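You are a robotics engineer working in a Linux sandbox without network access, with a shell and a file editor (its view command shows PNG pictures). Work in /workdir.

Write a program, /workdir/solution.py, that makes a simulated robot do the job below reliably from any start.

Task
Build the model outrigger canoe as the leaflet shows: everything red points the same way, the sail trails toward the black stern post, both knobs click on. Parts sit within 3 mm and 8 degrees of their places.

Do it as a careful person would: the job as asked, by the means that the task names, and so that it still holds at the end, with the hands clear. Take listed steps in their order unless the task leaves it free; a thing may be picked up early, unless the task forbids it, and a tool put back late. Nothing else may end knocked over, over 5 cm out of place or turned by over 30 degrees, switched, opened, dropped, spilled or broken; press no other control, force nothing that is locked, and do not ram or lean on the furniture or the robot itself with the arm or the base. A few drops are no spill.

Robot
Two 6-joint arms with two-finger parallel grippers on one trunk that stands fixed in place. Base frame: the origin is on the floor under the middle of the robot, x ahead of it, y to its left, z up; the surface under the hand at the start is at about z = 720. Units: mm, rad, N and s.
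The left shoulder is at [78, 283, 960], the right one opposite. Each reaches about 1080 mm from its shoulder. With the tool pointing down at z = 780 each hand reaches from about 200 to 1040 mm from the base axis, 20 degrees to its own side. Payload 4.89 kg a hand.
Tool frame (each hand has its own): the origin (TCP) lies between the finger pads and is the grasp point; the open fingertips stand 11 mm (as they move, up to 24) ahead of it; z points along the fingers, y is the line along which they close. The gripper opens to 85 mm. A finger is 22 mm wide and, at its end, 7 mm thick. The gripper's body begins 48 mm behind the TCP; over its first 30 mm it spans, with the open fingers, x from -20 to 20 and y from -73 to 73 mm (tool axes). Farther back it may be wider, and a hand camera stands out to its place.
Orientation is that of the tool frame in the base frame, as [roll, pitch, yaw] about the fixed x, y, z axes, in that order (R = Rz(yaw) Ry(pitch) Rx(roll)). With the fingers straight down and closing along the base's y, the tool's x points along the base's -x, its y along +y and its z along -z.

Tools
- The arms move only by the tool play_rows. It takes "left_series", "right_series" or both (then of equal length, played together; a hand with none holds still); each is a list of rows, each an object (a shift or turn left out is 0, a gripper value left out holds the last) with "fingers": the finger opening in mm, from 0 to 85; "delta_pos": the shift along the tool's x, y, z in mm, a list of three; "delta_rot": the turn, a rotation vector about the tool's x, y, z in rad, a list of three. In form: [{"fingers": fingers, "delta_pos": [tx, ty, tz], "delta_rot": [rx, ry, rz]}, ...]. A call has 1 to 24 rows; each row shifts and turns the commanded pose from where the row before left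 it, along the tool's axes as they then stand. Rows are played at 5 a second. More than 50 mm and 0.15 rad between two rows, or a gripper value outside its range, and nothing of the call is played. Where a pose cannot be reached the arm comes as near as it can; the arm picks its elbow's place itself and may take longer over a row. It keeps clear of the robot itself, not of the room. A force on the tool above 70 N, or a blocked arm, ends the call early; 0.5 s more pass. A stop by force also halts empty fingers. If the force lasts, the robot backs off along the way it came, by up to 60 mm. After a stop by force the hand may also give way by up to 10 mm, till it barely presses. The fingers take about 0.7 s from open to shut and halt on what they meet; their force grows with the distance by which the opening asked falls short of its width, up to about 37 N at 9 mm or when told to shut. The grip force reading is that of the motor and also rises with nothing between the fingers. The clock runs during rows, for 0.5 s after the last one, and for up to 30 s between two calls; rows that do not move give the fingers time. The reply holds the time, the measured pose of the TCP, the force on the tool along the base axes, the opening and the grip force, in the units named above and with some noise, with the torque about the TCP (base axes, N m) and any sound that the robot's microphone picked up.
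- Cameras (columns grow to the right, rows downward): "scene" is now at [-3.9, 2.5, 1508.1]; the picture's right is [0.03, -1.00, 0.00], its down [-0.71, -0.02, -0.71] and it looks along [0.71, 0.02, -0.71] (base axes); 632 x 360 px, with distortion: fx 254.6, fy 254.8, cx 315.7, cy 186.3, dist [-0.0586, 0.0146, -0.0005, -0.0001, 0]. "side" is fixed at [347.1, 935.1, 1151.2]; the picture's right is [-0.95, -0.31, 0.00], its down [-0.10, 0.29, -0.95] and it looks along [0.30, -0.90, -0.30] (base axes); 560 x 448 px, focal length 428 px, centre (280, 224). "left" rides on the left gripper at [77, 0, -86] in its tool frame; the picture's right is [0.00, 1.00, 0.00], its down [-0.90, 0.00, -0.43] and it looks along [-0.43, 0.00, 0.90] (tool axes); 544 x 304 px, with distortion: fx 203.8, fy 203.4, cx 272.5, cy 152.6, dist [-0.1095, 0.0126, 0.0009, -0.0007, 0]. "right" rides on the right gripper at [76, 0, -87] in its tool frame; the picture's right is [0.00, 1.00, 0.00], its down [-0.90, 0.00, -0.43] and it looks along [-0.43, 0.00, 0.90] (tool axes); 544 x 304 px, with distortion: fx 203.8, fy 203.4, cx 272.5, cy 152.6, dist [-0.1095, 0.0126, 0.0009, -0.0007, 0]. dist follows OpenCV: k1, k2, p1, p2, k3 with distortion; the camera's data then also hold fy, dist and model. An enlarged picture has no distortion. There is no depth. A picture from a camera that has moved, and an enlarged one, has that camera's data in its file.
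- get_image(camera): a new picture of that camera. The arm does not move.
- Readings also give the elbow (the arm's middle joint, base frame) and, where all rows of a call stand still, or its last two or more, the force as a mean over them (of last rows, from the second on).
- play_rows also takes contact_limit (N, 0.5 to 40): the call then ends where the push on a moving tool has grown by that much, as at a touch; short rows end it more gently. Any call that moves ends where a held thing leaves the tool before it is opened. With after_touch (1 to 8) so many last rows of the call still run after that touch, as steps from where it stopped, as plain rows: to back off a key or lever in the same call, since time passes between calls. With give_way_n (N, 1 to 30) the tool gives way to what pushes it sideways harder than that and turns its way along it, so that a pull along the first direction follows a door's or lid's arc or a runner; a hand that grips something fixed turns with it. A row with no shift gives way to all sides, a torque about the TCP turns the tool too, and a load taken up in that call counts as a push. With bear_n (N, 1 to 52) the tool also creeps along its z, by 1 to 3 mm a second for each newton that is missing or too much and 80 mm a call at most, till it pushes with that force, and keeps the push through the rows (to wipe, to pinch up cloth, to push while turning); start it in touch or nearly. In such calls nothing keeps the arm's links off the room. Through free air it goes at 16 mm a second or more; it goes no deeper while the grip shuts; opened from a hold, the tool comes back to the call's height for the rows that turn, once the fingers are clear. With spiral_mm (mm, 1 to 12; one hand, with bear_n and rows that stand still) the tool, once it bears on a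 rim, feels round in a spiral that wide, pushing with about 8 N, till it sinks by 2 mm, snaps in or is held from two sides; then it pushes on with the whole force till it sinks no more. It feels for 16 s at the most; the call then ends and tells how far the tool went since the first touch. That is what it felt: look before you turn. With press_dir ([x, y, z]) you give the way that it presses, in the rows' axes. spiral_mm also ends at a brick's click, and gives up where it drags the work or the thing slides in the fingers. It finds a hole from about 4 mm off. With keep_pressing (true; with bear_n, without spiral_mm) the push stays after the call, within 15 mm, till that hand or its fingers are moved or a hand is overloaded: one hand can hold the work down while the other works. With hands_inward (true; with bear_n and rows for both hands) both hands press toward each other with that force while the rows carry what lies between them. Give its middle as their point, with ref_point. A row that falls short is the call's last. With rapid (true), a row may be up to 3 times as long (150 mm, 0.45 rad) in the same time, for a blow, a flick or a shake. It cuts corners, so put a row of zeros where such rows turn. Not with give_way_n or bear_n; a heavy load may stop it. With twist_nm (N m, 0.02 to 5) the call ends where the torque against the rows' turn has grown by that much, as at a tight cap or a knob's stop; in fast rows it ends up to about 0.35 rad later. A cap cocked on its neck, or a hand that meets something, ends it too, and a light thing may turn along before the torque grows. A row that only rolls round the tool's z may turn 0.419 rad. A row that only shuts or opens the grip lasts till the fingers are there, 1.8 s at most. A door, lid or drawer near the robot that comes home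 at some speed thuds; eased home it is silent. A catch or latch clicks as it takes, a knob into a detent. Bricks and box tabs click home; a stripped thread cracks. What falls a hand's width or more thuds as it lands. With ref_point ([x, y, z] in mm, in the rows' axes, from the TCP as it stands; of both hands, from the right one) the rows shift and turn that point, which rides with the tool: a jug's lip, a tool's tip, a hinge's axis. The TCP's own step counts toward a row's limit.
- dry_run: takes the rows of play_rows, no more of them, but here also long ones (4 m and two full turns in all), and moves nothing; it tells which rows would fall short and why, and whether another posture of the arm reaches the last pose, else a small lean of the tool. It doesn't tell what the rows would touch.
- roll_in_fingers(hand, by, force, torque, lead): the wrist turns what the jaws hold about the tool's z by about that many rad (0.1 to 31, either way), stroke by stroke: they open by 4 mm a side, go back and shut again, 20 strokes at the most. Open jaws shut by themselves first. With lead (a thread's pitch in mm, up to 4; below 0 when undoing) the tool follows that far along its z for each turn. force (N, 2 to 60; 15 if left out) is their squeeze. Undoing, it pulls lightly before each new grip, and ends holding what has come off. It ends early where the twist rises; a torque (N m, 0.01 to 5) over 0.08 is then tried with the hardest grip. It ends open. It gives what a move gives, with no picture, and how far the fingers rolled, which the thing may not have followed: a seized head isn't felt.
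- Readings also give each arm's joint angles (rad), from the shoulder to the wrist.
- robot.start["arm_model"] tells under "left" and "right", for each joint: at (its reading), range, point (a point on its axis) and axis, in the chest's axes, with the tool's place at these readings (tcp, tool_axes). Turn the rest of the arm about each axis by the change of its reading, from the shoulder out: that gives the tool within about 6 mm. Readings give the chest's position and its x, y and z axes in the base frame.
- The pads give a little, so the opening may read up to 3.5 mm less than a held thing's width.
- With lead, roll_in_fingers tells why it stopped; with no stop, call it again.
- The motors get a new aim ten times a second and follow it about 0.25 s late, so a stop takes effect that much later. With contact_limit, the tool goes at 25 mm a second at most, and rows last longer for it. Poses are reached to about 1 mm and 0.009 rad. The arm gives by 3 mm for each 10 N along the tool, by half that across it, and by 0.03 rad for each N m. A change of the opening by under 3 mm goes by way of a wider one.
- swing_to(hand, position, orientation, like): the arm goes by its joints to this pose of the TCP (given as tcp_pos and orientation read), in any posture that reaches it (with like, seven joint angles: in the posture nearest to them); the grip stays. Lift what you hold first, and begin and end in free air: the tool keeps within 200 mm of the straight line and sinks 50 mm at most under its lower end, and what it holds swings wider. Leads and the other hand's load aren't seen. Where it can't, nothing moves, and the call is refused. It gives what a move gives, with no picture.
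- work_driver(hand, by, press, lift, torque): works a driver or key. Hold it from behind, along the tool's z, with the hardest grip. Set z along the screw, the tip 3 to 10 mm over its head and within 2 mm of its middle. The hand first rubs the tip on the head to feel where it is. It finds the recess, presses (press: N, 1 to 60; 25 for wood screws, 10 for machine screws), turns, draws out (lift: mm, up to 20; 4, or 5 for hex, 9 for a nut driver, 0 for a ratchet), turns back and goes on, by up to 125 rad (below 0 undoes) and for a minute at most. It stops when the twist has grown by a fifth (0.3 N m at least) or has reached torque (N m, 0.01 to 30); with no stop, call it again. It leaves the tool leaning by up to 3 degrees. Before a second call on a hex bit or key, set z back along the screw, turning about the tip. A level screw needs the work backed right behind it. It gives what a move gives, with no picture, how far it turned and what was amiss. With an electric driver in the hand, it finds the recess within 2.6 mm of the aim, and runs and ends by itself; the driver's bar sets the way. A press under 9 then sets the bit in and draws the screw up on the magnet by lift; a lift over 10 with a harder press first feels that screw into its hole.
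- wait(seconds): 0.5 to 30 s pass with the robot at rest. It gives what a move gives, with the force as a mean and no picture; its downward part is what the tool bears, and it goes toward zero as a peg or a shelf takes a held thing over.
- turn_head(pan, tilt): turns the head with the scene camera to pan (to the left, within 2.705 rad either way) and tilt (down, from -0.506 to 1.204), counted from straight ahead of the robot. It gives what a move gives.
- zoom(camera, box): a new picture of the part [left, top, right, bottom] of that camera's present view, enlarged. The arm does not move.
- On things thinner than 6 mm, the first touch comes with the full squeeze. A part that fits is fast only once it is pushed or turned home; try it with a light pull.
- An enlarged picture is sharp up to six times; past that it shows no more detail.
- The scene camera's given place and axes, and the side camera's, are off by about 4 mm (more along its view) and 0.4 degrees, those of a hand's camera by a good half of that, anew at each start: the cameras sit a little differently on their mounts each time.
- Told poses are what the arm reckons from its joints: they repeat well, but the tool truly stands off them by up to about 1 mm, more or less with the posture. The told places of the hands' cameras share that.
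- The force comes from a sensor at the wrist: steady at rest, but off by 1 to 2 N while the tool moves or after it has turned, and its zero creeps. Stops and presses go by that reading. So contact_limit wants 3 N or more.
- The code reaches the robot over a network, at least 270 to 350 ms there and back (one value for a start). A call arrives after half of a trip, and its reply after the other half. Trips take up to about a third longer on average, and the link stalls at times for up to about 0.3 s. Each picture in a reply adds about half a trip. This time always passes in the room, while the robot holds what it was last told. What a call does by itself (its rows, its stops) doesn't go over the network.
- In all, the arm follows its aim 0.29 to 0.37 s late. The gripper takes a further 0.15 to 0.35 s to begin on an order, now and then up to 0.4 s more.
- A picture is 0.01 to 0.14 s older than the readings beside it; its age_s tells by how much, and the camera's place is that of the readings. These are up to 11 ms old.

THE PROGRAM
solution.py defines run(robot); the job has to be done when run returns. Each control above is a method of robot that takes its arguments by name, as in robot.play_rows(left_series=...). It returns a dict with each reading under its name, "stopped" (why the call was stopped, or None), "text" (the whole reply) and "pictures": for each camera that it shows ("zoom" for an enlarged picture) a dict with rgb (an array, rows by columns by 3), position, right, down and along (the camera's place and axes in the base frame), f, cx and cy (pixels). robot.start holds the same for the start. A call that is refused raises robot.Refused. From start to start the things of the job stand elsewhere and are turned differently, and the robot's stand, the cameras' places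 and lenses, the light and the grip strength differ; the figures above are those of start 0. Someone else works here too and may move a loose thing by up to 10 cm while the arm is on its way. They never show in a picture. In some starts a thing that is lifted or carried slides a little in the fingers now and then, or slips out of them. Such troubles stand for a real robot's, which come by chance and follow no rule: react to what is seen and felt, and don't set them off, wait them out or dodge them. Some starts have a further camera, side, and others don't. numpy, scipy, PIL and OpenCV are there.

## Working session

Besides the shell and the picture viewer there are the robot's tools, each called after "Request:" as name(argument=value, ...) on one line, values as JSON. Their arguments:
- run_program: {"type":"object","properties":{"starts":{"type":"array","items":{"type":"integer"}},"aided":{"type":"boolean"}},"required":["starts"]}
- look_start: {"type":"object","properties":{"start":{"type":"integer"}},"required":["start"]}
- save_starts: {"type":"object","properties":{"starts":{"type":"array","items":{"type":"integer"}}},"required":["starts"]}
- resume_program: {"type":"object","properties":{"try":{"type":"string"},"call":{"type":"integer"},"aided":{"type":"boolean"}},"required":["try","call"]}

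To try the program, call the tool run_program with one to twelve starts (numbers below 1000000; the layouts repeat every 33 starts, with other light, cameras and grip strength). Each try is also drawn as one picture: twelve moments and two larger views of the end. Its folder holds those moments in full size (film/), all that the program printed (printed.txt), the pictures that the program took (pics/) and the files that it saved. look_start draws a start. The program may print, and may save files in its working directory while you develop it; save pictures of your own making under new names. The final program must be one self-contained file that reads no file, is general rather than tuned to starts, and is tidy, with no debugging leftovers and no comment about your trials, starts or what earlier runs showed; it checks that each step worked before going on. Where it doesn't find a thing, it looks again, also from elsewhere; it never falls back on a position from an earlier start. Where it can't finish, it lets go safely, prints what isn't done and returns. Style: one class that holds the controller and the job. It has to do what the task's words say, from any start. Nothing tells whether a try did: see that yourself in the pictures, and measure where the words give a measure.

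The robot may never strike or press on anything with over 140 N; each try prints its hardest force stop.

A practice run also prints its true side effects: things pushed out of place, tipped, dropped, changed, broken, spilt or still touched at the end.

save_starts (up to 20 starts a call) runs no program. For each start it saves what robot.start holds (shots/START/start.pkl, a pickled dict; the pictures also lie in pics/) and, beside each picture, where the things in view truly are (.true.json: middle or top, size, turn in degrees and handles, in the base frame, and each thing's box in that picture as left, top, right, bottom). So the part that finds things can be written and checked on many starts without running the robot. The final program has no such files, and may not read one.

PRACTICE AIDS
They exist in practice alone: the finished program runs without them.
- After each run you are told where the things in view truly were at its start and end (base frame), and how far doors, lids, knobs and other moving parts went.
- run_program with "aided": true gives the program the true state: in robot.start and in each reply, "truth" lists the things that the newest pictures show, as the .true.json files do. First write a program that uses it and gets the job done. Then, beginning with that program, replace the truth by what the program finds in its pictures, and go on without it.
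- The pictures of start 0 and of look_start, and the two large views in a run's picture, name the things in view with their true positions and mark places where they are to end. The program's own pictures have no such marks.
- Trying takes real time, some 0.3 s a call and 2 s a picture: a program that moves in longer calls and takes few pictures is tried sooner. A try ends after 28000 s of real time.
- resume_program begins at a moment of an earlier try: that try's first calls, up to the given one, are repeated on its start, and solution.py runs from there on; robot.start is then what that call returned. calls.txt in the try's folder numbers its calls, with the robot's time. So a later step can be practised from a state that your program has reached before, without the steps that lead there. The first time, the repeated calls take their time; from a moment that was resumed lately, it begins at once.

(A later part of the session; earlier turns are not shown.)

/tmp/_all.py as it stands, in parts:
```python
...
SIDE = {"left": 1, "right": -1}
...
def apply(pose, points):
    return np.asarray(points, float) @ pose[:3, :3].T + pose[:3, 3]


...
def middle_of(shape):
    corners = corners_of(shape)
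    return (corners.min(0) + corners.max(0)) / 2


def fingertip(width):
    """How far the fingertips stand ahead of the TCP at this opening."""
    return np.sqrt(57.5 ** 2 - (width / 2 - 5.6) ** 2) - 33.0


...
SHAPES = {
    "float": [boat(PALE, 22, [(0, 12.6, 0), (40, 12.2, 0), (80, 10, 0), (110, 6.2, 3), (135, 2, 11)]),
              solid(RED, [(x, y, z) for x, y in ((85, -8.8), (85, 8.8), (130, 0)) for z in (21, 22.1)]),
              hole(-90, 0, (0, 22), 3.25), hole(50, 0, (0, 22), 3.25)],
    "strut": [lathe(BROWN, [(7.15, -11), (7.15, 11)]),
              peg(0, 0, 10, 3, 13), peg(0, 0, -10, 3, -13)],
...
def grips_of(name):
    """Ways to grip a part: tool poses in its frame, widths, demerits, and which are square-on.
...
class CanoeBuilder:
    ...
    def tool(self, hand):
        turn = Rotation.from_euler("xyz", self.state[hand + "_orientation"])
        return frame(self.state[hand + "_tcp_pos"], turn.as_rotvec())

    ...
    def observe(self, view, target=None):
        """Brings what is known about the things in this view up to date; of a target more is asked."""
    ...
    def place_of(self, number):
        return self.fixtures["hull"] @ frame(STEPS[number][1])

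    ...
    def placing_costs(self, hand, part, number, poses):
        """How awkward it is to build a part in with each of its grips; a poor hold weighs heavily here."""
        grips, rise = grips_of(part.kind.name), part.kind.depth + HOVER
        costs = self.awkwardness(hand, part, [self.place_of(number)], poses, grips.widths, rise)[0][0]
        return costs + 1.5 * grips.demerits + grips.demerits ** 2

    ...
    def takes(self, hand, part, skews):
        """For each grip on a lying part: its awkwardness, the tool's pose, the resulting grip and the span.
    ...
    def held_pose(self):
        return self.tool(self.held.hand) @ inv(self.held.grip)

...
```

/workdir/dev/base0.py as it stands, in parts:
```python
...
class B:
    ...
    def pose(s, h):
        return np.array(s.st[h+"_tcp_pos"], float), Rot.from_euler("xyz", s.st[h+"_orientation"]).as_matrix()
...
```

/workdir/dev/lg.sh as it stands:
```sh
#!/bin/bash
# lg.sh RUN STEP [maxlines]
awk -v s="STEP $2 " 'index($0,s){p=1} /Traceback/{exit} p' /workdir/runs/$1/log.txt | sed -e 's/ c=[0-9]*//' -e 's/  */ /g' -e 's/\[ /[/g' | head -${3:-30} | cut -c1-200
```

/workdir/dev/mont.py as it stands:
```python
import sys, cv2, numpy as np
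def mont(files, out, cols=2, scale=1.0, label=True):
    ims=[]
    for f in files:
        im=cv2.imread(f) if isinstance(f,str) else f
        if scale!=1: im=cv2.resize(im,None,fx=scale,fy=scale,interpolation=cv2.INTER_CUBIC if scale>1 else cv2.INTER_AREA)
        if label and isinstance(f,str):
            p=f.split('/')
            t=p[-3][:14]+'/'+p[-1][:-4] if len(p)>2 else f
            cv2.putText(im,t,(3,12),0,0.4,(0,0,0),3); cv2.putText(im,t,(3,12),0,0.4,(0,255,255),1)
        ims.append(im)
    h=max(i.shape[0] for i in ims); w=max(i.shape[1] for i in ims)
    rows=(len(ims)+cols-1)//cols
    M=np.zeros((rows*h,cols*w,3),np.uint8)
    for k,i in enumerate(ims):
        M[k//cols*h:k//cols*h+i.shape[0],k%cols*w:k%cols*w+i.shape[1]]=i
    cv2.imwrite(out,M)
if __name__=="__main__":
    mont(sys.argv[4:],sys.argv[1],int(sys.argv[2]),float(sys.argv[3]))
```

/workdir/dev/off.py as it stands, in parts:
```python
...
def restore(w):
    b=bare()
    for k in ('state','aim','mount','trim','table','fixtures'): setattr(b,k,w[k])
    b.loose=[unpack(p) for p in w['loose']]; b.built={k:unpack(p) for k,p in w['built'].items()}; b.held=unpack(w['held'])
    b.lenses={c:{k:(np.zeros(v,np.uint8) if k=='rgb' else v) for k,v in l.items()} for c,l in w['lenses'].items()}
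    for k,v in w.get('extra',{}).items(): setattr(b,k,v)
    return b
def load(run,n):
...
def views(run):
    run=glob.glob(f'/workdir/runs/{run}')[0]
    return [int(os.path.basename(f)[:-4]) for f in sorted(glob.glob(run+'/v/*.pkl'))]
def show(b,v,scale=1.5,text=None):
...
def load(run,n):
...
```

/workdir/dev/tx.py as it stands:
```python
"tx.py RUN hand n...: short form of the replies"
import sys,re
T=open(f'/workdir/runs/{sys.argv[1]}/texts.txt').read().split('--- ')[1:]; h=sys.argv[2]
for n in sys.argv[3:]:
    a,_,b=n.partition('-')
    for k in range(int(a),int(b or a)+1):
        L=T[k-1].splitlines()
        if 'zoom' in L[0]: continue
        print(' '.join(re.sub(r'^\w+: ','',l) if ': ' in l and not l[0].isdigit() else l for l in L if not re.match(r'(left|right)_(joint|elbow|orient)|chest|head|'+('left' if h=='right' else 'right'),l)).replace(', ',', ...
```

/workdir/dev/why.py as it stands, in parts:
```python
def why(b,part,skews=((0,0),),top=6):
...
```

View /tmp/m.png

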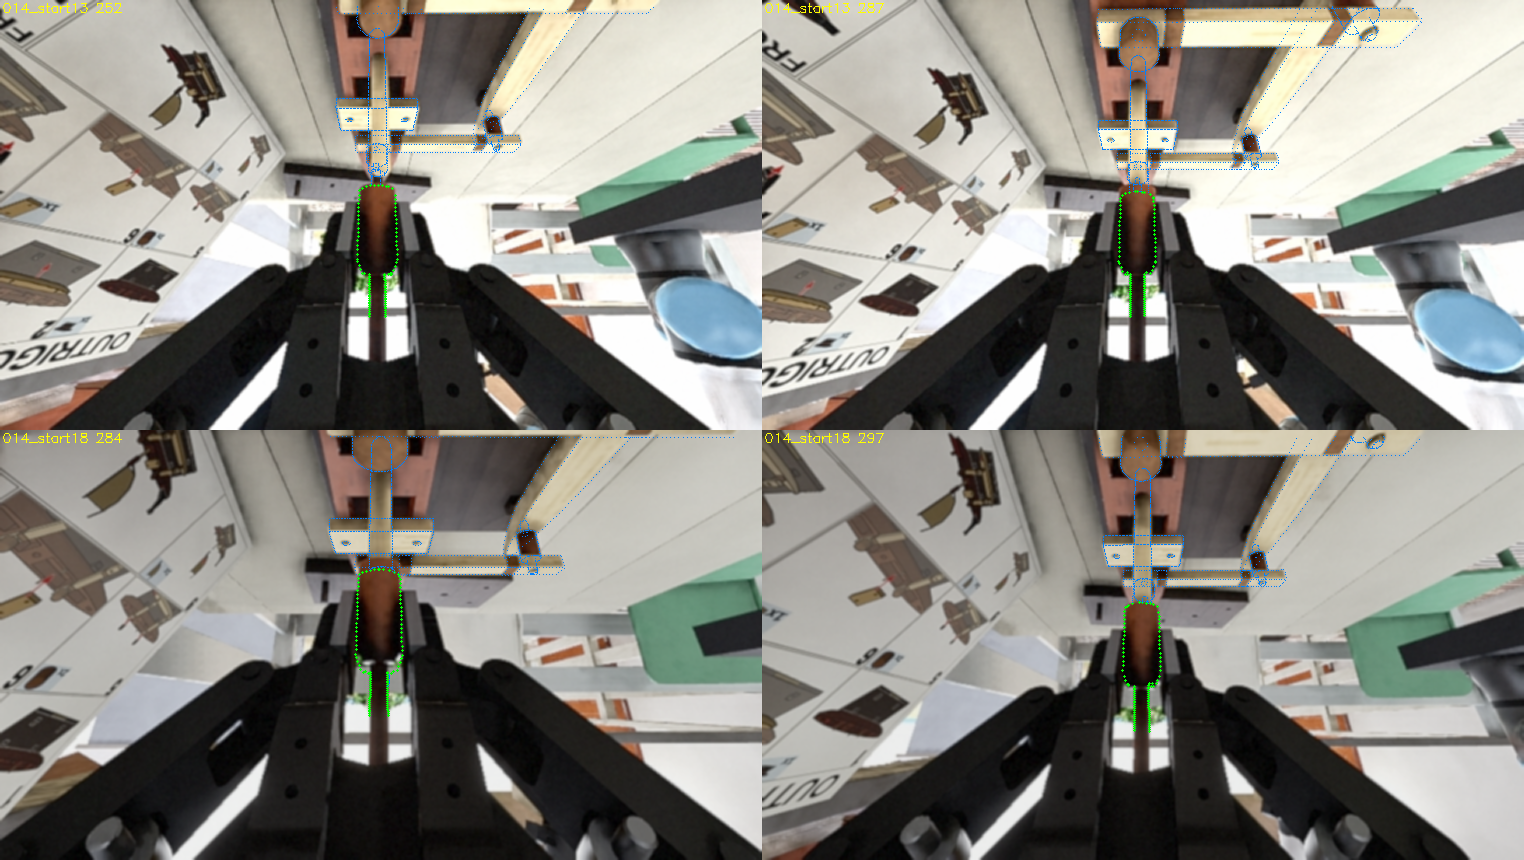

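```bash
cd /workdir && cat > /tmp/a.py <<'E'
exec(open('/workdir/dev/off.py').read())
np.set_printoptions(precision=1)
for run in sorted(glob.glob('/workdir/runs/01[234]*')):
    out=[]
    for f in sorted(glob.glob(run+'/v/*.pkl'),key=lambda f:int(os.path.basename(f)[:-4])):
        d=pickle.load(open(f,'rb')); w=d['world']
        if w['held'] and w['held']['kind']=='sail' and 'peck' in d['stack']:
            b=restore(w); T={t['name']:t for t in d['truth']}; H=b.fixtures['hull']
            m=T.get('mast'); s=T.get('sail')
            if not s: continue
            sock=apply(inv(b.place_of(11)),b.held_pose()[:3,3])
            e=H[:3,:3].T@(np.array(s['centre'])-apply(b.held_pose(),middle_of(SHAPES['sail'])))
            out.append('%s sock %s sailtrue-bel %s y%d t%d | mast %s t%s'%(os.path.basename(f)[:-4],sock,e,s['yaw'],s['tilt'],m and apply(inv(b.place_of(10)),m['centre'])[:2],m and m['tilt']))
            hand=b.held.hand; dirn=H[:3,:3].T@b.tool(hand)[:3,2]
    if out: print(os.path.basename(run),hand,dirn,len(out)); print('   '+'\n   '.join(out[:2] if len(out)<4 else out[:6]))
E
python3 /tmp/a.py
```

```text
012_start10 left [-0.5  0.5 -0.8] 2
   239 sock [-0.3  0.7 40.6] sailtrue-bel [ 1.9  7.8 -0.6] y-104 t1 | mast [-0.  -0.9] t0
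   242 sock [ 0.6 -0.3  1.4] sailtrue-bel [ 2.3  8.1 -0.4] y-104 t1 | mast [ 0.5 -1. ] t0
012_start14 left [-0.5  0.5 -0.8] 2
   226 sock [-0.6 -0.  41. ] sailtrue-bel [ 3.   8.8 -0.8] y-106 t2 | mast [ 0.  -0.1] t0
   229 sock [ 0.9 -0.8  0.7] sailtrue-bel [ 2.7 10.  -0.5] y-106 t2 | mast [0.2 0.2] t0
012_start3 left [ 0.5  0.  -0.9] 2
   283 sock [ 0.8  0.2 40.8] sailtrue-bel [ 2.5  2.  -1.9] y-92 t1 | mast [0.7 0.3] t0
   286 sock [0.8 2.5 1.4] sailtrue-bel [ 3.5  0.6 -1.4] y-91 t0 | mast [2.5 2.1] t1
013_start2 left [-0.  0. -1.] 14
   245 sock [-0.   0.1 42.1] sailtrue-bel [ 3.7  7.3 -0. ] y-100 t2 | mast [ 0.3 -0.2] t0
   248 sock [-0.4  0.2 30.9] sailtrue-bel [ 3.   6.4 -0.7] y-100 t2 | mast [ 0.1 -0.3] t0
   252 sock [ 0.3  0.3 31.4] sailtrue-bel [ 3.8  6.7 -1.3] y-100 t2 | mast [-0.2 -0.1] t0
   256 sock [-0.6 -0.6 31.1] sailtrue-bel [ 4.1  6.8 -1. ] y-100 t2 | mast [ 0.1 -0.1] t0
   260 sock [-2.6  0.9 31.3] sailtrue-bel [ 3.7  6.6 -1.2] y-100 t2 | mast [0.  0.1] t0
   264 sock [ 1.6 -0.4 31.2] sailtrue-bel [ 4.4  6.5 -0.9] y-100 t2 | mast [-0.  -0.3] t0
013_start41 left [ 0.5 -0.1 -0.9] 14
   237 sock [ 0.6  1.2 41.8] sailtrue-bel [ 2.4 -3.1 -0.2] y-86 t2 | mast [-0.7 -0.5] t0
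   240 sock [ 0.7  1.3 31.3] sailtrue-bel [ 3.6 -1.3 -0.4] y-88 t3 | mast [ 1. -0.] t1
   244 sock [ 1.1  0.2 31.5] sailtrue-bel [ 4.  -0.6 -0.9] y-89 t2 | mast [1.5 0.5] t0
   248 sock [ 0.  -0.2 31.5] sailtrue-bel [ 3.4 -1.2 -1. ] y-89 t3 | mast [0.9 1.7] t0
   252 sock [-0.9 -0.6 31.4] sailtrue-bel [ 3.4 -0.7 -0.6] y-89 t3 | mast [1.3 0.4] t0
   256 sock [-1.3  1.4 31.4] sailtrue-bel [ 3.7 -1.7 -0.7] y-89 t2 | mast [1.6 0.6] t0
013_start5 right [-0.6  0.  -0.8] 2
   252 sock [-0.9 -0.1 42.2] sailtrue-bel [ 0.  -0.1 -1.2] y-91 t0 | mast [ 0.1 -0. ] t0
   255 sock [-1.8 -0.5  0.5] sailtrue-bel [ 0.2 -0.1 -0.6] y-91 t1 | mast [-1.3 -0.8] t1
013_start7 left [ 0.5  0.  -0.9] 3
   273 sock [ 0.5 -0.7 41.5] sailtrue-bel [-2.   1.3  0. ] y-90 t0 | mast [-1.3  0.7] t0
   276 sock [ 0.7  1.6 -0.5] sailtrue-bel [-1.1  0.8  0.2] y-90 t0 | mast [-0.6  1.6] t1
013_start9 left [-0.  0. -1.] 2
   236 sock [-0.7  0.1 41.7] sailtrue-bel [ 4.4 -0.2 -0.3] y-89 t1 | mast [ 0.5 -0.6] t0
   239 sock [-0.1  0.1 -0.2] sailtrue-bel [ 2.4 -0.2  0.7] y-90 t1 | mast [0.6 0.7] t0
014_start12 right [-0.6  0.  -0.8] 2
   274 sock [-0.4 -0.6 41.7] sailtrue-bel [-0.4  0.8 -0.2] y-91 t0 | mast [-0.6  0.1] t0
   278 sock [ 0.7  0.1 -0.1] sailtrue-bel [-0.4  0.1 -0.7] y-90 t0 | mast [ 0.2 -0.2] t1
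014_start13 right [-0.4  0.  -0.9] 14
   252 sock [-0.2  0.4 42. ] sailtrue-bel [4.5 2.8 1.3] y-93 t2 | mast [-0.9 -0.5] t0
   255 sock [ 0.1  0.9 31.3] sailtrue-bel [4.3 2.3 1.1] y-93 t2 | mast [-0.9  0.8] t0
   259 sock [ 0.1  0.9 30.6] sailtrue-bel [5.  3.1 2.6] y-93 t2 | mast [-0.9  0.6] t0
   263 sock [-0.6  0.1 30.5] sailtrue-bel [5.  3.2 1.9] y-93 t2 | mast [-0.9  0.8] t0
   267 sock [-0.6  1.  30.5] sailtrue-bel [7.  2.6 1.8] y-92 t2 | mast [-0.8  1. ] t0
   271 sock [-1.   0.7 30.7] sailtrue-bel [8.4 2.6 1.6] y-92 t2 | mast [-0.6  0.6] t0
014_start15 right [-0.6  0.  -0.8] 2
   289 sock [ 0.5  0.3 43. ] sailtrue-bel [-1.4 -0.6 -1.2] y-90 t0 | mast [ 0.7 -0.9] t0
   293 sock [1.3 1.  0.1] sailtrue-bel [-0.9 -1.2 -1.4] y-90 t0 | mast [0.2 0.2] t1
014_start18 right [-0.6  0.  -0.8] 14
   280 sock [-0.4  0.2 42.1] sailtrue-bel [-0.1 -0.3 -5.1] y-90 t1 | mast [0.1 0.8] t0
   284 sock [0.3 0.6 3.9] sailtrue-bel [ 0.4  0.2 -4. ] y-90 t1 | mast [1.4 0.2] t1
   289 sock [1.1 0.6 2.7] sailtrue-bel [-0.7  0.1 -2.9] y-90 t1 | mast [1.4 0.2] t1
   293 sock [ 0.6  0.4 34.4] sailtrue-bel [-0.8  0.3 -2.6] y-90 t1 | mast [0.2 0. ] t0
   297 sock [ 1.3  0.2 31.3] sailtrue-bel [-0.2  0.4  0.6] y-90 t1 | mast [0.1 0.4] t0
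   301 sock [ 0.7 -0.3 30.9] sailtrue-bel [-0.3  1.   1.1] y-90 t1 | mast [0.  0.1] t0
014_start2 right [-0.7 -0.  -0.8] 4
   271 sock [ 0.4  1.1 41.2] sailtrue-bel [ 0.4 -0.2  0.4] y-90 t1 | mast [ 0.3 -0.5] t0
   274 sock [-0.3  1.5 31.3] sailtrue-bel [0.2 0.5 0. ] y-90 t0 | mast [0.1 0. ] t0
   278 sock [-0.1  1.2 31.1] sailtrue-bel [0.4 0.3 0.3] y-90 t1 | mast [0.3 0.9] t0
   283 sock [ 1.1  0.9 -0.9] sailtrue-bel [0.2 0.3 0.2] y-90 t0 | mast [2.4 0.8] t2
014_start41 right [-0.6  0.  -0.8] 2
   270 sock [-0.5 -0.  42.5] sailtrue-bel [-0.2 -0.4 -0.8] y-90 t0 | mast [ 0.6 -0.4] t0
   274 sock [0.3 0.2 0.3] sailtrue-bel [-1.1  0.1  0.1] y-90 t0 | mast [-0.6 -0.1] t0
014_start44 right [-0.6 -0.  -0.8] 2
   261 sock [-0.3  0.5 42.6] sailtrue-bel [ 0.5 -0.  -0.5] y-90 t0 | mast [0.2 0.4] t0
   265 sock [-1.2  0.5 -0.4] sailtrue-bel [-0.1  0.7 -0.5] y-90 t0 | mast [-0.4 -0.3] t1
014_start49 right [-0.6  0.  -0.8] 2
   273 sock [-0.1  0.3 42. ] sailtrue-bel [-0.2  0.4 -0.3] y-90 t1 | mast [-1.  -0.7] t0
   277 sock [ 0.8  0.9 -0.5] sailtrue-bel [-0.8  0.7 -0. ] y-90 t1 | mast [0.9 1.3] t1
```

```bash
cd /workdir && for r in 33 18 13; do echo "== $r"; bash dev/lg.sh 014_start$r 11 400 | grep -E "TROUBLE|PICK|stopped|heard| sail |grasped|LAY" | cut -c1-170; done; echo == 17; grep -E "STEP 4|TROUBLE|PICK boom|stopped|heard|  boom |LAY" runs/014_start17/log.txt | sed -e 's/  */ /g' | cut -c1-170
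```

```text
== 33
[235 t=518] PICK sail left cost 16.4 hand_over w 6.6 tilt 8 at [854.3 388. 855.3] b 0.94 err [-0.7 -0. 0.3]
[238 t=525] grasped left w 6.8 miss [-0.1,0.6,0.0] [-0.2,0.0,-0.1]° F [-0.0, 0.7, 0.1]
 [241] stopped: stopped in row 9 (left hand): the held thing left the tool; the commanded pose is now the measured one
 [241] heard thud
[241 t=532] TROUBLE the left hand was stopped in row 9 (left hand): the held thing left the tool; the commanded pose is now the measured one ['build', 'hand_over', 'trave
[274 t=613] TROUBLE no grip reaches the sail ['build', 'approach']
 sail [815.5 280.6 727.2] up [0. 1. -0.] b 0.40 err [-12.5 12.6 -14.8]
 sail [815.5 280.6 727.2] up [0. 1. -0.] b 0.40 err [-12.5 12.6 -14.8]
[298 t=658] PICK sail left cost 31.0 set_down w 18.0 tilt 8 at [824.1 269.2 749. ] b 0.54 err [-3.9 1.2 7. ]
[303 t=669] TROUBLE the fingers did not get hold of the sail ['build', 'pick', 'pick', 'grasp', 'grasp']
 sail [815.5 280.6 727.2] up [0. 1. -0.] b 0.40 err [-12.5 12.6 -14.8]
 sail [815.5 280.6 727.2] up [0. 1. -0.] b 0.40 err [-12.5 12.6 -14.8]
[326 t=713] PICK sail left cost 31.5 set_down w 18.0 tilt 9 at [823.9 269.1 749. ] b 0.56 err [-4.1 1.1 7. ]
[331 t=724] TROUBLE the fingers did not get hold of the sail ['build', 'pick', 'pick', 'grasp', 'grasp']
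 sail [815.5 280.6 727.2] up [0. 1. -0.] b 0.40 err [-12.5 12.6 -14.8]
== 18
[261 t=579] PICK sail left cost 17.3 hand_over w 6.6 tilt 2 at [911.2 300.1 854.3] b 0.70 err [-0.8 -0.9 -0.7]
[264 t=586] grasped left w 6.8 miss [1.3,0.5,-0.3] [-0.1,0.0,0.2]° F [-0.0, -0.3, -0.6]
[274 t=611] grasped right w 18.0 miss [-0.4,0.5,-0.1] [-0.1,0.2,0.0]° F [-0.1, 0.0, 0.1]
[336 t=723] TROUBLE the sail does not go home ['build', 'insert', 'peck']
[347 t=732] LAY_ASIDE
 sail [626.6 120.3 726.1] up [0. 1. -0.] b 0.72 err [-1.4 0.3 0.1]
[365 t=778] PICK sail left cost 29.6 set_down w 18.0 tilt 3 at [626.6 120.3 726.1] b 0.72 err [-1.4 0.3 0.1]
[370 t=789] TROUBLE the fingers did not get hold of the sail ['build', 'pick', 'pick', 'grasp', 'grasp']
 sail [625.4 121. 726.1] up [0. 1. -0.] b 0.71 err [-1.6 0. 0.1]
[382 t=812] PICK sail left cost 29.6 set_down w 18.0 tilt 3 at [625.4 121. 726.1] b 0.71 err [-1.6 0. 0.1]
[387 t=825] TROUBLE the fingers did not get hold of the sail ['build', 'pick', 'pick', 'grasp', 'grasp']
 sail [624.6 121.1 726.1] up [0. 1. -0.] b 0.71 err [-1.4 0.1 0.1]
[399 t=849] PICK sail left cost 29.6 set_down w 18.0 tilt 3 at [624.6 121.1 726.1] b 0.71 err [-1.4 0.1 0.1]
[404 t=861] TROUBLE the fingers did not get hold of the sail ['build', 'pick', 'pick', 'grasp', 'grasp']
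 sail [623.8 121.3 726.1] up [0.1 1. -0. ] b 0.72 err [-1.2 0.3 0.1]
== 13
[244 t=521] PICK sail right cost 7.1 None w 18.0 tilt 38 at [884.6 242.5 855.1] b 0.93 err [-2.4 1.5 0.1]
[247 t=528] grasped right w 18.0 miss [-0.2,0.4,0.1] [0.2,0.0,-0.1]° F [1.0, 1.4, 0.0]
[310 t=648] TROUBLE the sail does not go home ['build', 'insert', 'peck']
[321 t=656] LAY_ASIDE
 sail [518.2 25.5 726.8] up [0. 1. -0.] b 0.73 err [-3.8 -0.5 0.8]
[339 t=705] PICK sail left cost 29.8 set_down w 18.0 tilt 3 at [518.2 25.5 726.8] b 0.73 err [-3.8 -0.5 0.8]
[342 t=712] grasped left w 15.2 miss [-0.1,-0.3,2.3] [0.1,0.0,0.0]° F [-0.8, -0.1, 5.0]
[344 t=715] TROUBLE the sail has slipped ['build', 'pick', 'pick', 'holding']
[355 t=724] LAY_ASIDE
 sail [370.1 -9.8 726.8] up [0. 1. -0.] b 0.67 err [-4.9 -1.8 0.8]
[373 t=778] PICK sail left cost 29.7 set_down w 18.0 tilt 2 at [370.1 -9.8 726.8] b 0.67 err [-4.9 -1.8 0.8]
[376 t=785] grasped left w 16.8 miss [-0.3,-0.1,0.0] [0.0,0.0,-0.1]° F [0.3, 0.6, 1.6]
[378 t=789] TROUBLE the sail has slipped ['build', 'pick', 'pick', 'holding']
[389 t=798] LAY_ASIDE
 [390] stopped: stopped in row 13 (left hand): the held thing left the tool; the commanded pose is now the measured one
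[390 t=809] TROUBLE the left hand was stopped in row 13 (left hand): the held thing left the tool; the commanded pose is now the measured one ['recover', 'set_down', 'lay
[390 t=809] TROUBLE the sail cannot be put in with this grip ['build', 'insert']
 sail [593.6 90.8 726.7] up [0. 1. -0.] b 0.46 err [-2.4 0.8 -3.3]
 sail [590. 87.7 738.8] up [0. 1. -0.] b 0.56 err [-6. -2.3 8.8]
== 17
 boom [ 719.3 -232.2 724.7] up [ 0. -0. 1.] b 0.79 err [-0.7 -0.2 -0.3]
 boom [809.1 -54.2 724.9] up [0. 0. 1.] b 0.75 err [-0.9 -0.2 -0.1]
[92 t=217 c=34] PICK boom right cost 1.4 None w 14 tilt 0 at [ 719.7 -231.7 724.5] b 0.92 err [-0.3 0.3 -0.5]
[97 t=229 c=34] TROUBLE the fingers did not get hold of the boom ['build', 'pick', 'pick', 'grasp', 'grasp']
 boom [809.1 -54.2 724.9] up [0. 0. 1.] b 0.75 err [-0.9 -0.2 -0.1]
 boom [ 798.5 -185.6 725. ] up [0. 0. 1.] b 0.75 err [-1.5 1.4 0. ]
[109 t=250 c=42] PICK boom right cost 1.5 None w 14 tilt 1 at [ 799.5 -186.4 724.9] b 0.91 err [-0.5 0.6 -0.1]
[123 t=278 c=43] STEP 4 boom
[126 t=285 c=44] PICK boom right cost 11.3 None w 14 tilt 10 at [809.4 -54.1 724.8] b 0.88 err [-0.6 -0.1 -0.2]
 [132] stopped: stopped in row 14 (right hand): the held thing left the tool; the commanded pose is now the measured one
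[132 t=299 c=44] TROUBLE the right hand was stopped in row 14 (right hand): the held thing left the tool; the commanded pose is now the measured one ['build', 'insert', '
 boom [ 857.2 -120.7 725.1] up [-0. -0. 1.] b 0.61 err [ 0.2 1.3 -1.9]
[146 t=328 c=54] PICK boom right cost 5.1 None w 14 tilt 1 at [ 855. -119.3 725.2] b 0.61 err [-2. 2.7 -1.8]
[208 t=444 c=58] TROUBLE the boom does not go home ['build', 'insert', 'peck']
[226 t=485 c=69] PICK boom right cost 1.1 None w 14 tilt 1 at [465.7 19.4 725.2] b 0.70 err [ 1.7 1.4 -1.8]
[288 t=592 c=73] TROUBLE the boom does not go home ['build', 'insert', 'peck']
[306 t=632 c=83] PICK boom right cost 1.1 None w 14 tilt 1 at [468. 19.3 725.2] b 0.70 err [ 1. 1.3 -1.8]
[368 t=740 c=88] TROUBLE the boom does not go home ['build', 'insert', 'peck']
```

```bash
cd /workdir && python3 dev/tx.py 014_start18 left 366-369; python3 dev/tx.py 014_start13 left 341-344 375-378; python3 dev/tx.py 014_start33 left 299-302; cat > /tmp/a.py <<'E'
exec(open('/workdir/dev/off.py').read())
ims=[]
for run,n in (('014_start18',365),('014_start13',339),('014_start33',298),('014_start33',272)):
    L=views(run); b,v,d=load(run,n); b.observe(v); ims.append(show(b,v,1.4,f'{run} {n}'))
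mont(ims,'/tmp/m.png',2)
E
python3 /tmp/a.py
```

```text
366 play_rows {}  780.5 [575.5,21.6,783.9] [0.6,-0.2,1.1] [0.04,0.09,-0.01] 27.9 0.0 left joints allow a turn about the tool's z of: [4.887,-1.047]
367 play_rows {'contact_limit': 8}  783.1 [573.7,21.4,752.4] [-0.3,-0.2,0.2] [0.04,-0.06,-0.01] 27.9 0.2 left joints allow a turn about the tool's z of: [4.887,-1.047]
368 play_rows {}  785.0 [574.3,21.1,756.0] [-2.1,-0.1,8.7] left_mean force: [-1.39,-0.04,5.64] [0.12,-0.07,-0.01] 13.3 27.4 left joints allow a turn about the tool's z of: [4.887,-1.047]
369 play_rows {}  787.2 [574.3,21.2,756.3] [-0.6,-0.3,-0.4] left_mean force: [-0.62,-0.15,0.1] [0.04,-0.07,-0.02] 27.9 0.2 left joints allow a turn about the tool's z of: [4.887,-1.047]
341 play_rows {'contact_limit': 8}  710.0 [469.0,-75.0,751.7] [0.2,0.2,-0.2] [-0.02,0.05,0.03] 27.5 0.0 left joints allow a turn about the tool's z of: [1.92,-4.014]
342 play_rows {}  711.8 [469.8,-75.2,754.5] [-0.1,0.8,5.0] left_mean force: [-0.06,0.5,1.63] [0.01,0.04,0.0] 15.2 24.1 left joints allow a turn about the tool's z of: [1.92,-4.014]
343 play_rows {'contact_limit': 9}  713.8 [469.6,-74.6,773.4] [-0.7,-0.1,-0.3] [0.01,-0.1,0.01] 12.8 19.8 left joints allow a turn about the tool's z of: [1.92,-4.014]
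344 play_rows {}  715.3 [469.4,-74.5,796.7] [-0.2,0.4,-0.8] [-0.05,-0.03,0.01] 12.8 19.3 left joints allow a turn about the tool's z of: [1.92,-4.014]
375 play_rows {'contact_limit': 8}  783.1 [456.7,-79.6,752.2] [0.8,0.1,-0.3] [-0.01,0.09,0.02] 27.5 0.1 left joints allow a turn about the tool's z of: [3.316,-2.618]
376 play_rows {}  784.9 [456.7,-79.7,752.7] [0.6,-0.3,1.6] left_mean force: [0.68,0.0,0.89] [-0.04,0.11,0.03] 16.8 23.8 left joints allow a turn about the tool's z of: [3.316,-2.618]
377 play_rows {'contact_limit': 9}  787.0 [456.4,-79.7,774.0] [-0.4,-0.3,0.2] [0.01,-0.09,-0.01] 12.5 19.2 left joints allow a turn about the tool's z of: [3.316,-2.618]
378 play_rows {}  788.6 [456.6,-79.6,797.2] [0.3,-0.5,-0.6] [0.05,0.01,-0.01] 12.5 19.8 left joints allow a turn about the tool's z of: [3.316,-2.618]
299 play_rows {}  660.7 [855.0,153.7,802.8] [0.7,-0.5,0.4] [0.13,0.09,-0.04] 28.0 0.1 left joints allow a turn about the tool's z of: [2.269,-3.84]
300 play_rows {'contact_limit': 8}  663.4 [852.0,157.8,770.9] [0.3,0.0,0.0] [-0.01,0.06,0.01] 28.0 0.0 left joints allow a turn about the tool's z of: [2.269,-3.84]
301 play_rows {}  665.2 [852.0,157.8,771.0] [0.5,0.0,0.0] left_mean force: [0.29,0.21,-0.18] [0.0,0.07,0.01] 4.0 0.0 left joints allow a turn about the tool's z of: [2.269,-3.84]
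302 play_rows {}  667.0 [852.0,157.8,771.0] [1.0,0.0,-0.2] left_mean force: [0.41,0.12,-0.2] [0.0,0.14,0.01] 28.0 0.1 left joints allow a turn about the tool's z of: [2.269,-3.84]
```

View /tmp/m.png

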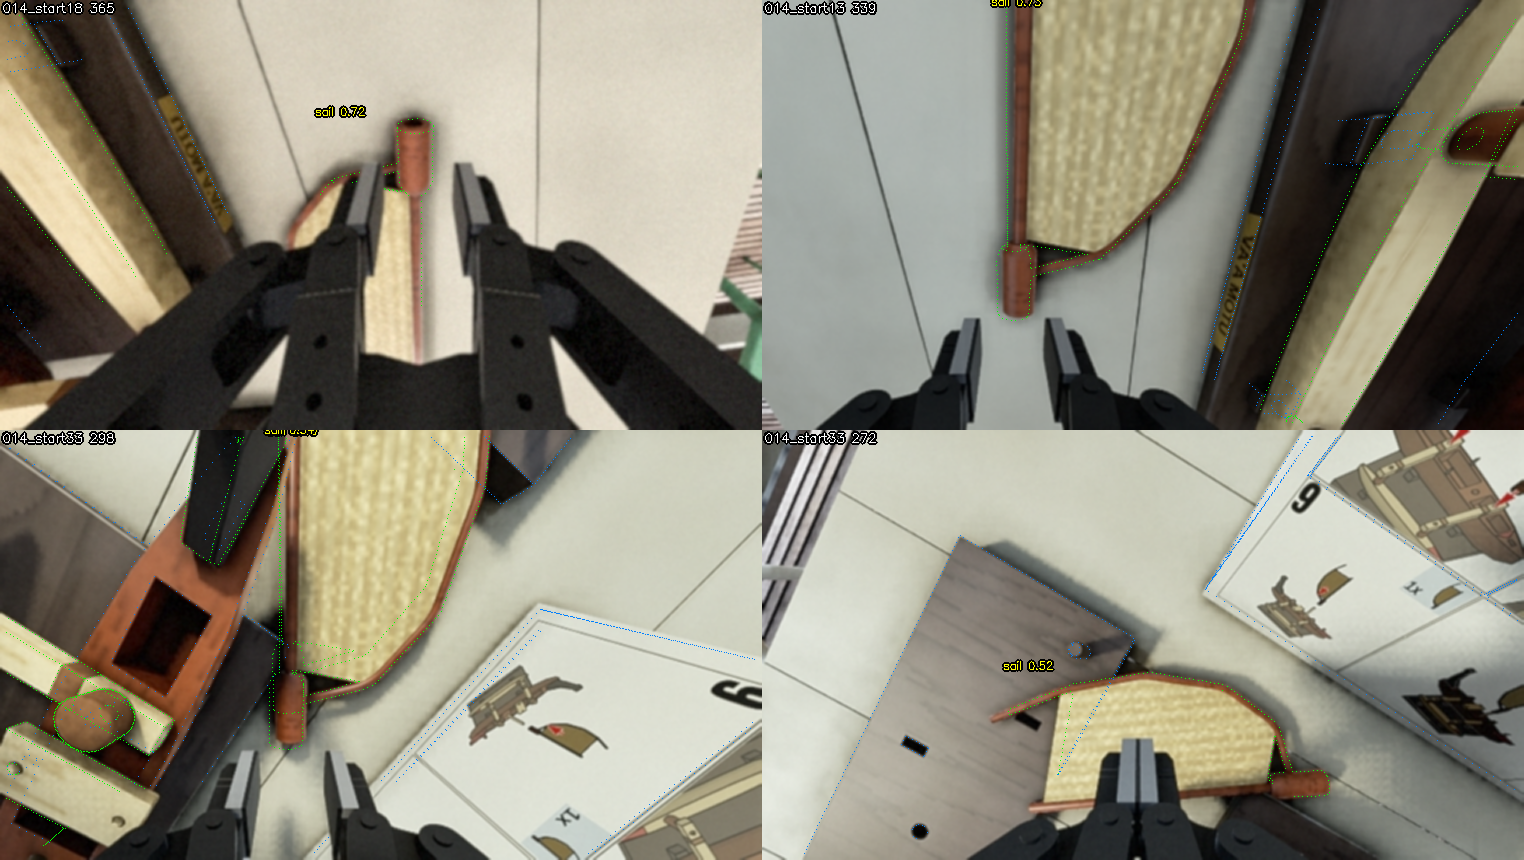

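```bash
cd /workdir && cat dev/cover2.py dev/cover3.py dev/rests.py; cat > /tmp/a.py <<'E'
exec(open('/workdir/dev/off.py').read()); exec(open('/workdir/dev/why.py').read())
for run in ('014_start19','014_start33','014_start18'):
    b=restore(pickle.load(open(f'/workdir/runs/{run}/v/step11.w','rb')))
    p=[p for p in b.loose if p.kind.name=='sail'][0]; print(run,p.pose[:3,3])
    why(b,p,[(t,0) for t in (-.6,-.3,0,.3,.6)],8)
g=grips_of('sail')
for P,w,d in zip(g.poses,g.widths,g.demerits):
    if abs(P[0,1])>.9 and P[0,1]>0: print(w,P[:3,2],apply(P,Z*fingertip(w)),'%.1f'%d)
E
python3 /tmp/a.py
```

```text
"synthetic layouts: which relaxations give a take"
_m=__name__; __name__='x'
exec(open('/workdir/dev/cover.py').read())
import copy
_W={}
def wcopy(s):
    if s not in _W:
        b=world(s); H=b.fixtures['hull']
        if 'block' not in b.fixtures: b.fixtures['block']=H@frame((-315,-40,0))
        _W[s]=b
    b=copy.copy(_W[s]); b.loose=[copy.copy(p) for p in b.loose]; b.built={}; b.fixtures=dict(b.fixtures); b.girth=1.0; return b
def sample2(seed):
    rng=np.random.default_rng(seed)
    while True:
        s,k=int(rng.integers(20)),int(rng.integers(9)); b=wcopy(s); H=b.fixtures['hull']
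        c=b.candidates(STEPS[k][0])
        if not c: continue
        p=c[0]; b.forget(p); left=p.kind.name in('strut','prow board')
        for _ in range(200):
            q=apply(H,(rng.uniform(-445,116 if p.kind.name=='strut' else -100) if left else rng.uniform(-36 if p.kind.name!='float' else 300,445),rng.uniform(-325,290),0))
            P=frame(q,Z*rng.uniform(0,7))@p.kind.rests[0]
            if not(417<q[0]<1075 and norm(q[:2])<1123): continue
            C=apply(P,np.r_[corners_of(p.kind.shape),part_balls(p.kind.name)[:,:3]]); C[:,2]=725; ok=True
            for n,sh,g in (('hull',HULL[1],14),('hull',box(0,(-190,190),(-26,26),(0,50)),12),('block',BLOCK[0],1),('rack',RACK[0],21),('leaflet',box(0,(-210,210),(0,193),(0,50)),13)):
                L=apply(inv(b.fixtures[n]),C); ok&=norm(L-np.clip(L,sh.low,sh.high),axis=1).min()>g
            if ok and min(cdist(C[:,:2],apply(o.pose,part_balls(o.kind.name)[:,:3])[:,:2]).min() for o in b.loose)>21:
                for j in range(k):
                    c=b.candidates(STEPS[j][0])
                    if c: b.forget(c[0])
                    b.built[j]=SimpleNamespace(kind=KINDS[STEPS[j][0]],pose=b.place_of(j))
                p.pose=P; b.loose.append(p); return s,k,b,p
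if _m=='__main__':
  n=0
  for seed in range(int(sys.argv[1]),int(sys.argv[2])):
    s,k,b,p=sample2(seed)
    if takes(b,p): n+=1; continue
    r=''; rd=len(p.kind.same)>2
    for b.girth in (1,.85):
        r+=' '+'.G'[takes(b,p)]+'.t'[not rd and any(takes(b,p,t) for t in (.2,-.2,.4,-.4))]+'.T'[not rd and any(takes(b,p,t) for t in (.6,-.6,.8,-.8))]+'.L'[any(takes(b,p,0,t) for t in (.2,-.2))]+'.B'[not rd and any(takes(b,p,u,t) for t in (.2,-.2) for u in (.3,-.3,.6,-.6))]
    b.girth=1; L=b.loose; b.loose=[q for q in L if q.kind.name!='sail']; r+=' '+'.S'[takes(b,p)]; b.loose=L; b.built={}; r+='.E'[takes(b,p)]
    m=apply(p.pose,middle_of(p.kind.shape))
    print(seed,s,p.kind.name[:5],apply(inv(b.fixtures['hull']),m)[:2].round(),int(min(norm((m-arm_root(h))[:2]) for h in SIDE)),r,flush=True)
  print('plain ok',n)
"hard cases: is there a take?"
_q=__name__; __name__='x'
exec(open('/workdir/dev/rests.py').read())
HARD=[44,74,101,142,176,201,218,220,243,249,268,280,328,333,336,373,386,410,465,494,499,511,551,584,615,703,728,758,771,821,884,885]
def real():
    for run,n in (('013_start19',2),('013_start12',8),('013_start4',8)):
        b=restore(pickle.load(open(f'/workdir/runs/{run}/v/step{n}.w','rb'))); yield run,n,b,b.candidates(STEPS[n][0])[0]
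def skewof(r):
    if r is None: return ''
    ts=[turn_of(r.tool@inv(r.part.pose@s@r.grip)) for s in r.part.kind.same]; t=min(ts,key=norm); return 'turn %.2f lean %.2f'%(t[2],norm(t[:2]))
if _q=='__main__':
    cases=[*real(),*[(s,*sample2(s)[1:]) for s in HARD]][int(sys.argv[1])::2]
    for s,k,b,p in cases:
        t0=time.time(); R=b.routes(p,k); m=apply(p.pose,middle_of(p.kind.shape))
        print(s,p.kind.name[:5],apply(inv(b.fixtures['hull']),m)[:2].round(),tell(b,R),skewof(min(R,key=lambda r:r.cost,default=None)),'%.0fs'%(time.time()-t0),flush=True)
"routes for every rest of every part in free space"
_k=__name__; __name__='x'
exec(open('/workdir/dev/cover2.py').read())
def setup(s,k):
    b=wcopy(s)
    for j in range(k):
        c=b.candidates(STEPS[j][0])
        if c: b.forget(c[0])
        b.built[j]=SimpleNamespace(kind=KINDS[STEPS[j][0]],pose=b.place_of(j))
    return b,b.candidates(STEPS[k][0])[0]
def tell(b,R):
    if not R: return 'NONE'
    r=min(R,key=lambda r:r.cost)
    return '%s%s%s %.0f/%d/%d'%(r.hand[0],'' if not r.change else '*' if r.change==b.set_down else '>','~' if r.opening>opening_for(r.width) else '',r.cost,np.degrees(np.arccos(min(1,-r.tool[2,2]))),r.width)
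if _k=='__main__':
  s=int(sys.argv[1])
  for k in map(int,sys.argv[2:]):
    for i,rest in enumerate(KINDS[STEPS[k][0]].rests):
        out=[]; t0=time.time()
        for a in (0.3,1.9,3.4,5):
            b,p=setup(s,k); b.loose=[q for q in b.loose if q is p or q.pose[2,3]>724.5 and q.kind.name in('mast','sail','stern post')]
            p.pose=b.fixtures['hull']@frame((-150 if k in(1,2,8,9,10,11) else 200,-270,0),Z*a)@rest
            out.append(tell(b,b.routes(p,k)))
        print(STEPS[k][0],i,out,'%.1fs'%((time.time()-t0)/4),flush=True)
014_start19 [951.25 348.44 742.89]
(0, 'left', (6.6), -0.6, 0, 18, [])
(0, 'left', (6.6), -0.6, 0, 18, [])
(0, 'left', (6.6), -0.6, 0, 28, [])
(0, 'left', (6.6), -0.6, 0, 28, [])
(0, 'left', (6.6), -0.6, 0, 38, [])
(0, 'left', (6.6), -0.6, 0, 38, [])
(0, 'left', (6.6), -0.6, 0, 48, [])
(0, 'left', (6.6), -0.6, 0, 48, [])
014_start33 [851.81 344.54 742.29]
(0, 'left', (6.6), -0.6, 0, 2, [])
(0, 'left', (6.6), -0.6, 0, 2, [])
(0, 'left', (6.6), -0.6, 0, 8, [])
(0, 'left', (6.6), -0.6, 0, 8, [])
(0, 'left', (6.6), -0.6, 0, 18, [])
(0, 'left', (6.6), -0.6, 0, 18, [])
(0, 'left', (6.6), -0.6, 0, 28, [])
(0, 'left', (6.6), -0.6, 0, 28, [])
014_start18 [905.47 256.36 741.46]
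(0, 'left', (6.6), -0.6, 0, 2, [])
(0, 'left', (6.6), -0.6, 0, 2, [])
(0, 'left', (6.6), -0.6, 0, 8, [])
(0, 'left', (6.6), -0.6, 0, 8, [])
(0, 'left', (6.6), -0.6, 0, 18, [])
(0, 'left', (6.6), -0.6, 0, 18, [])
(0, 'left', (6.6), -0.6, 0, 28, [])
(0, 'left', (6.6), -0.6, 0, 28, [])
18.0 [ 0.    0.77 -0.64] [0.   0.55 2.66] 1.2
18.0 [ 0.    0.87 -0.5 ] [0.   1.96 4.4 ] 1.1
18.0 [ 0.    0.94 -0.34] [0.   3.72 6.05] 1.0
18.0 [ 0.    0.98 -0.17] [0.   4.43 8.22] 1.0
18.0 [ 0.  1. -0.] [0. 3. 9.] 1.0
18.0 [0.   0.98 0.17] [0.   4.43 9.78] 1.0
18.0 [0.   0.94 0.34] [ 0.    4.19 12.12] 1.0
18.0 [0.   0.87 0.5 ] [ 0.    2.4  13.85] 1.0
18.0 [0.   0.77 0.64] [ 0.    0.94 15.66] 1.1
18.0 [0.   0.64 0.77] [ 0.   -0.55 15.34] 1.3
18.0 [0.   0.5  0.87] [ 0.   -1.7  18.06] 1.2
18.0 [0.   0.34 0.94] [ 0.   -2.56 19.51] 1.1
18.0 [0.   0.17 0.98] [ 0.   -3.04 17.66] 1.1
18.0 [0. 0. 1.] [ 0.  0. 18.] 1.0
18.0 [ 0.   -0.17  0.98] [ 0.    3.04 17.66] 1.1
18.0 [ 0.   -0.34  0.94] [ 0.    2.56 19.51] 1.1
18.0 [ 0.   -0.5   0.87] [ 0.    1.7  18.06] 1.2
18.0 [ 0.   -0.64  0.77] [ 0.    0.55 15.34] 1.3
18.0 [ 0.   -0.77  0.64] [ 0.   -0.94 15.66] 1.1
18.0 [ 0.   -0.87  0.5 ] [ 0.   -2.4  13.85] 1.0
18.0 [ 0.   -0.94  0.34] [ 0.   -4.19 12.12] 1.0
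18.0 [ 0.   -0.98  0.17] [ 0.   -4.43  9.78] 1.0
18.0 [ 0. -1.  0.] [ 0. -3.  9.] 1.0
18.0 [-0.   -0.98 -0.17] [ 0.   -4.43  8.22] 1.0
18.0 [-0.   -0.94 -0.34] [ 0.   -3.72  6.05] 1.0
18.0 [-0.   -0.87 -0.5 ] [ 0.   -1.96  4.4 ] 1.1
18.0 [-0.   -0.77 -0.64] [ 0.   -0.55  2.66] 1.2
18.0 [-0.   -0.64 -0.77] [0.   0.42 0.16] 1.2
```

```bash
cd /workdir && cat > /tmp/a.py <<'E'
exec(open('/workdir/dev/off.py').read()); exec(open('/workdir/dev/why.py').read())
g=grips_of('sail')
for run in ('014_start19','014_start33'):
    b=restore(pickle.load(open(f'/workdir/runs/{run}/v/step11.w','rb')))
    p=[p for p in b.loose if p.kind.name=='sail'][0]; print(run,p.pose[:3,3])
    put={h:b.placing_costs(h,p,11,g.poses)-1.5*g.demerits-g.demerits**2 for h in SIDE}
    tk={h:b.takes(h,p,[(0,0,0)])[0] for h in SIDE}; sk=b.takes('left',p,[(-.5,0,0)])[0]
    for i,(P,w,d) in enumerate(zip(g.poses,g.widths,g.demerits)):
        c=[tk['left'][i],sk[i],tk['right'][i],put['left'][i],put['right'][i]]
        if np.isfinite(c[:3]).any(): print(w,P[:3,2],'cam',P[:3,0].round(1),apply(P,Z*fingertip(w)).round(),'%.1f'%d,np.round(c,1))
E
python3 /tmp/a.py
```

```text
014_start19 [951.25 348.44 742.89]
6.6 [-0.34  0.   -0.94] cam [-0.9  0.   0.3] [ -3.   0. 190.] 4.5 [inf 1.5 inf inf inf]
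6.6 [-0.34  0.   -0.94] cam [ 0.9  0.  -0.3] [ -3.   0. 190.] 4.5 [inf 1.4 inf inf inf]
6.6 [-0.5   0.   -0.87] cam [-0.9  0.   0.5] [ -5.   0. 190.] 4.5 [inf 1.3 inf inf inf]
6.6 [-0.5   0.   -0.87] cam [ 0.9  0.  -0.5] [ -5.   0. 190.] 4.5 [inf 1.2 inf inf inf]
6.6 [-0.64  0.   -0.77] cam [-0.8  0.   0.6] [ -6.   0. 192.] 4.5 [inf 1.6 inf inf inf]
6.6 [-0.64  0.   -0.77] cam [ 0.8  0.  -0.6] [ -6.   0. 192.] 4.5 [inf 1.5 inf inf inf]
6.6 [-0.77  0.   -0.64] cam [-0.6  0.   0.8] [ -7.   0. 193.] 4.5 [inf 2.  inf inf 4.4]
6.6 [-0.77  0.   -0.64] cam [ 0.6  0.  -0.8] [ -7.   0. 193.] 4.5 [inf 1.9 inf inf 4.5]
6.6 [-0.87  0.   -0.5 ] cam [-0.5  0.   0.9] [ -6.   0. 195.] 4.5 [inf 2.8 inf inf 3.5]
6.6 [-0.87  0.   -0.5 ] cam [ 0.5  0.  -0.9] [ -6.   0. 195.] 4.5 [inf 2.7 inf inf 3.6]
6.6 [-0.94  0.   -0.34] cam [-0.3  0.   0.9] [ -6.   0. 197.] 4.5 [inf 4.1 inf inf 5.2]
6.6 [-0.94  0.   -0.34] cam [ 0.3  0.  -0.9] [ -6.   0. 197.] 4.5 [inf 4.2 inf inf 5.3]
014_start33 [851.81 344.54 742.29]
6.6 [-0.  0. -1.] cam [-1.  0.  0.] [  0.   0. 188.] 4.6 [0.4 0.4 inf 1.9 inf]
6.6 [-0.  0. -1.] cam [ 1.  0. -0.] [  0.   0. 188.] 4.6 [0.3 0.3 inf 2.  inf]
6.6 [-0.17  0.   -0.98] cam [-1.   0.   0.2] [ -2.   0. 189.] 4.5 [0.5 0.5 inf inf inf]
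6.6 [-0.17  0.   -0.98] cam [ 1.   0.  -0.2] [ -2.   0. 189.] 4.5 [0.5 0.4 inf inf inf]
6.6 [-0.34  0.   -0.94] cam [-0.9  0.   0.3] [ -3.   0. 190.] 4.5 [0.7 0.8 inf inf 1.4]
6.6 [-0.34  0.   -0.94] cam [ 0.9  0.  -0.3] [ -3.   0. 190.] 4.5 [0.7 0.7 inf inf 1.5]
6.6 [-0.5   0.   -0.87] cam [-0.9  0.   0.5] [ -5.   0. 190.] 4.5 [1.1 1.1 inf inf 1.2]
6.6 [-0.5   0.   -0.87] cam [ 0.9  0.  -0.5] [ -5.   0. 190.] 4.5 [1.1 1.  inf inf 1.4]
6.6 [-0.64  0.   -0.77] cam [-0.8  0.   0.6] [ -6.   0. 192.] 4.5 [1.5 1.5 inf inf 1.6]
6.6 [-0.64  0.   -0.77] cam [ 0.8  0.  -0.6] [ -6.   0. 192.] 4.5 [1.5 1.4 inf inf 1.7]
6.6 [-0.77  0.   -0.64] cam [-0.6  0.   0.8] [ -7.   0. 193.] 4.5 [2.1 2.  inf inf 2.1]
6.6 [-0.77  0.   -0.64] cam [ 0.6  0.  -0.8] [ -7.   0. 193.] 4.5 [2.1 1.9 inf inf 2.3]
6.6 [-0.87  0.   -0.5 ] cam [-0.5  0.   0.9] [ -6.   0. 195.] 4.5 [2.9 2.8 inf inf 3.1]
6.6 [-0.87  0.   -0.5 ] cam [ 0.5  0.  -0.9] [ -6.   0. 195.] 4.5 [3.  2.7 inf inf 3.2]
6.6 [-0.94  0.   -0.34] cam [-0.3  0.   0.9] [ -6.   0. 197.] 4.5 [4.3 4.1 inf inf 5.1]
6.6 [-0.94  0.   -0.34] cam [ 0.3  0.  -0.9] [ -6.   0. 197.] 4.5 [4.4 4.3 inf inf 5.2]
6.6 [-0.98  0.   -0.17] cam [-0.2  0.   1. ] [ -5.   0. 198.] 4.5 [inf 6.6 inf inf inf]
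6.6 [ 0.64 -0.   -0.77] cam [-0.8  0.  -0.6] [  6.   0. 192.] 4.5 [1.7 inf inf 1.5 inf]
6.6 [ 0.64 -0.   -0.77] cam [ 0.8 -0.   0.6] [  6.   0. 192.] 4.5 [1.6 inf inf 1.6 inf]
6.6 [ 0.5  -0.   -0.87] cam [-0.9  0.  -0.5] [  5.   0. 190.] 4.5 [1.2 inf inf 1.1 inf]
6.6 [ 0.5  -0.   -0.87] cam [ 0.9 -0.   0.5] [  5.   0. 190.] 4.5 [1.2 inf inf 1.1 inf]
6.6 [ 0.34 -0.   -0.94] cam [-0.9  0.  -0.3] [  3.   0. 190.] 4.5 [0.9 1.5 inf 0.8 inf]
6.6 [ 0.34 -0.   -0.94] cam [ 0.9 -0.   0.3] [  3.   0. 190.] 4.5 [0.8 1.3 inf 0.9 inf]
6.6 [ 0.17 -0.   -0.98] cam [-1.   0.  -0.2] [  2.   0. 189.] 4.5 [0.6 0.7 inf 0.8 inf]
6.6 [ 0.17 -0.   -0.98] cam [ 1.  -0.   0.2] [  2.   0. 189.] 4.5 [0.5 0.6 inf 0.8 inf]
```

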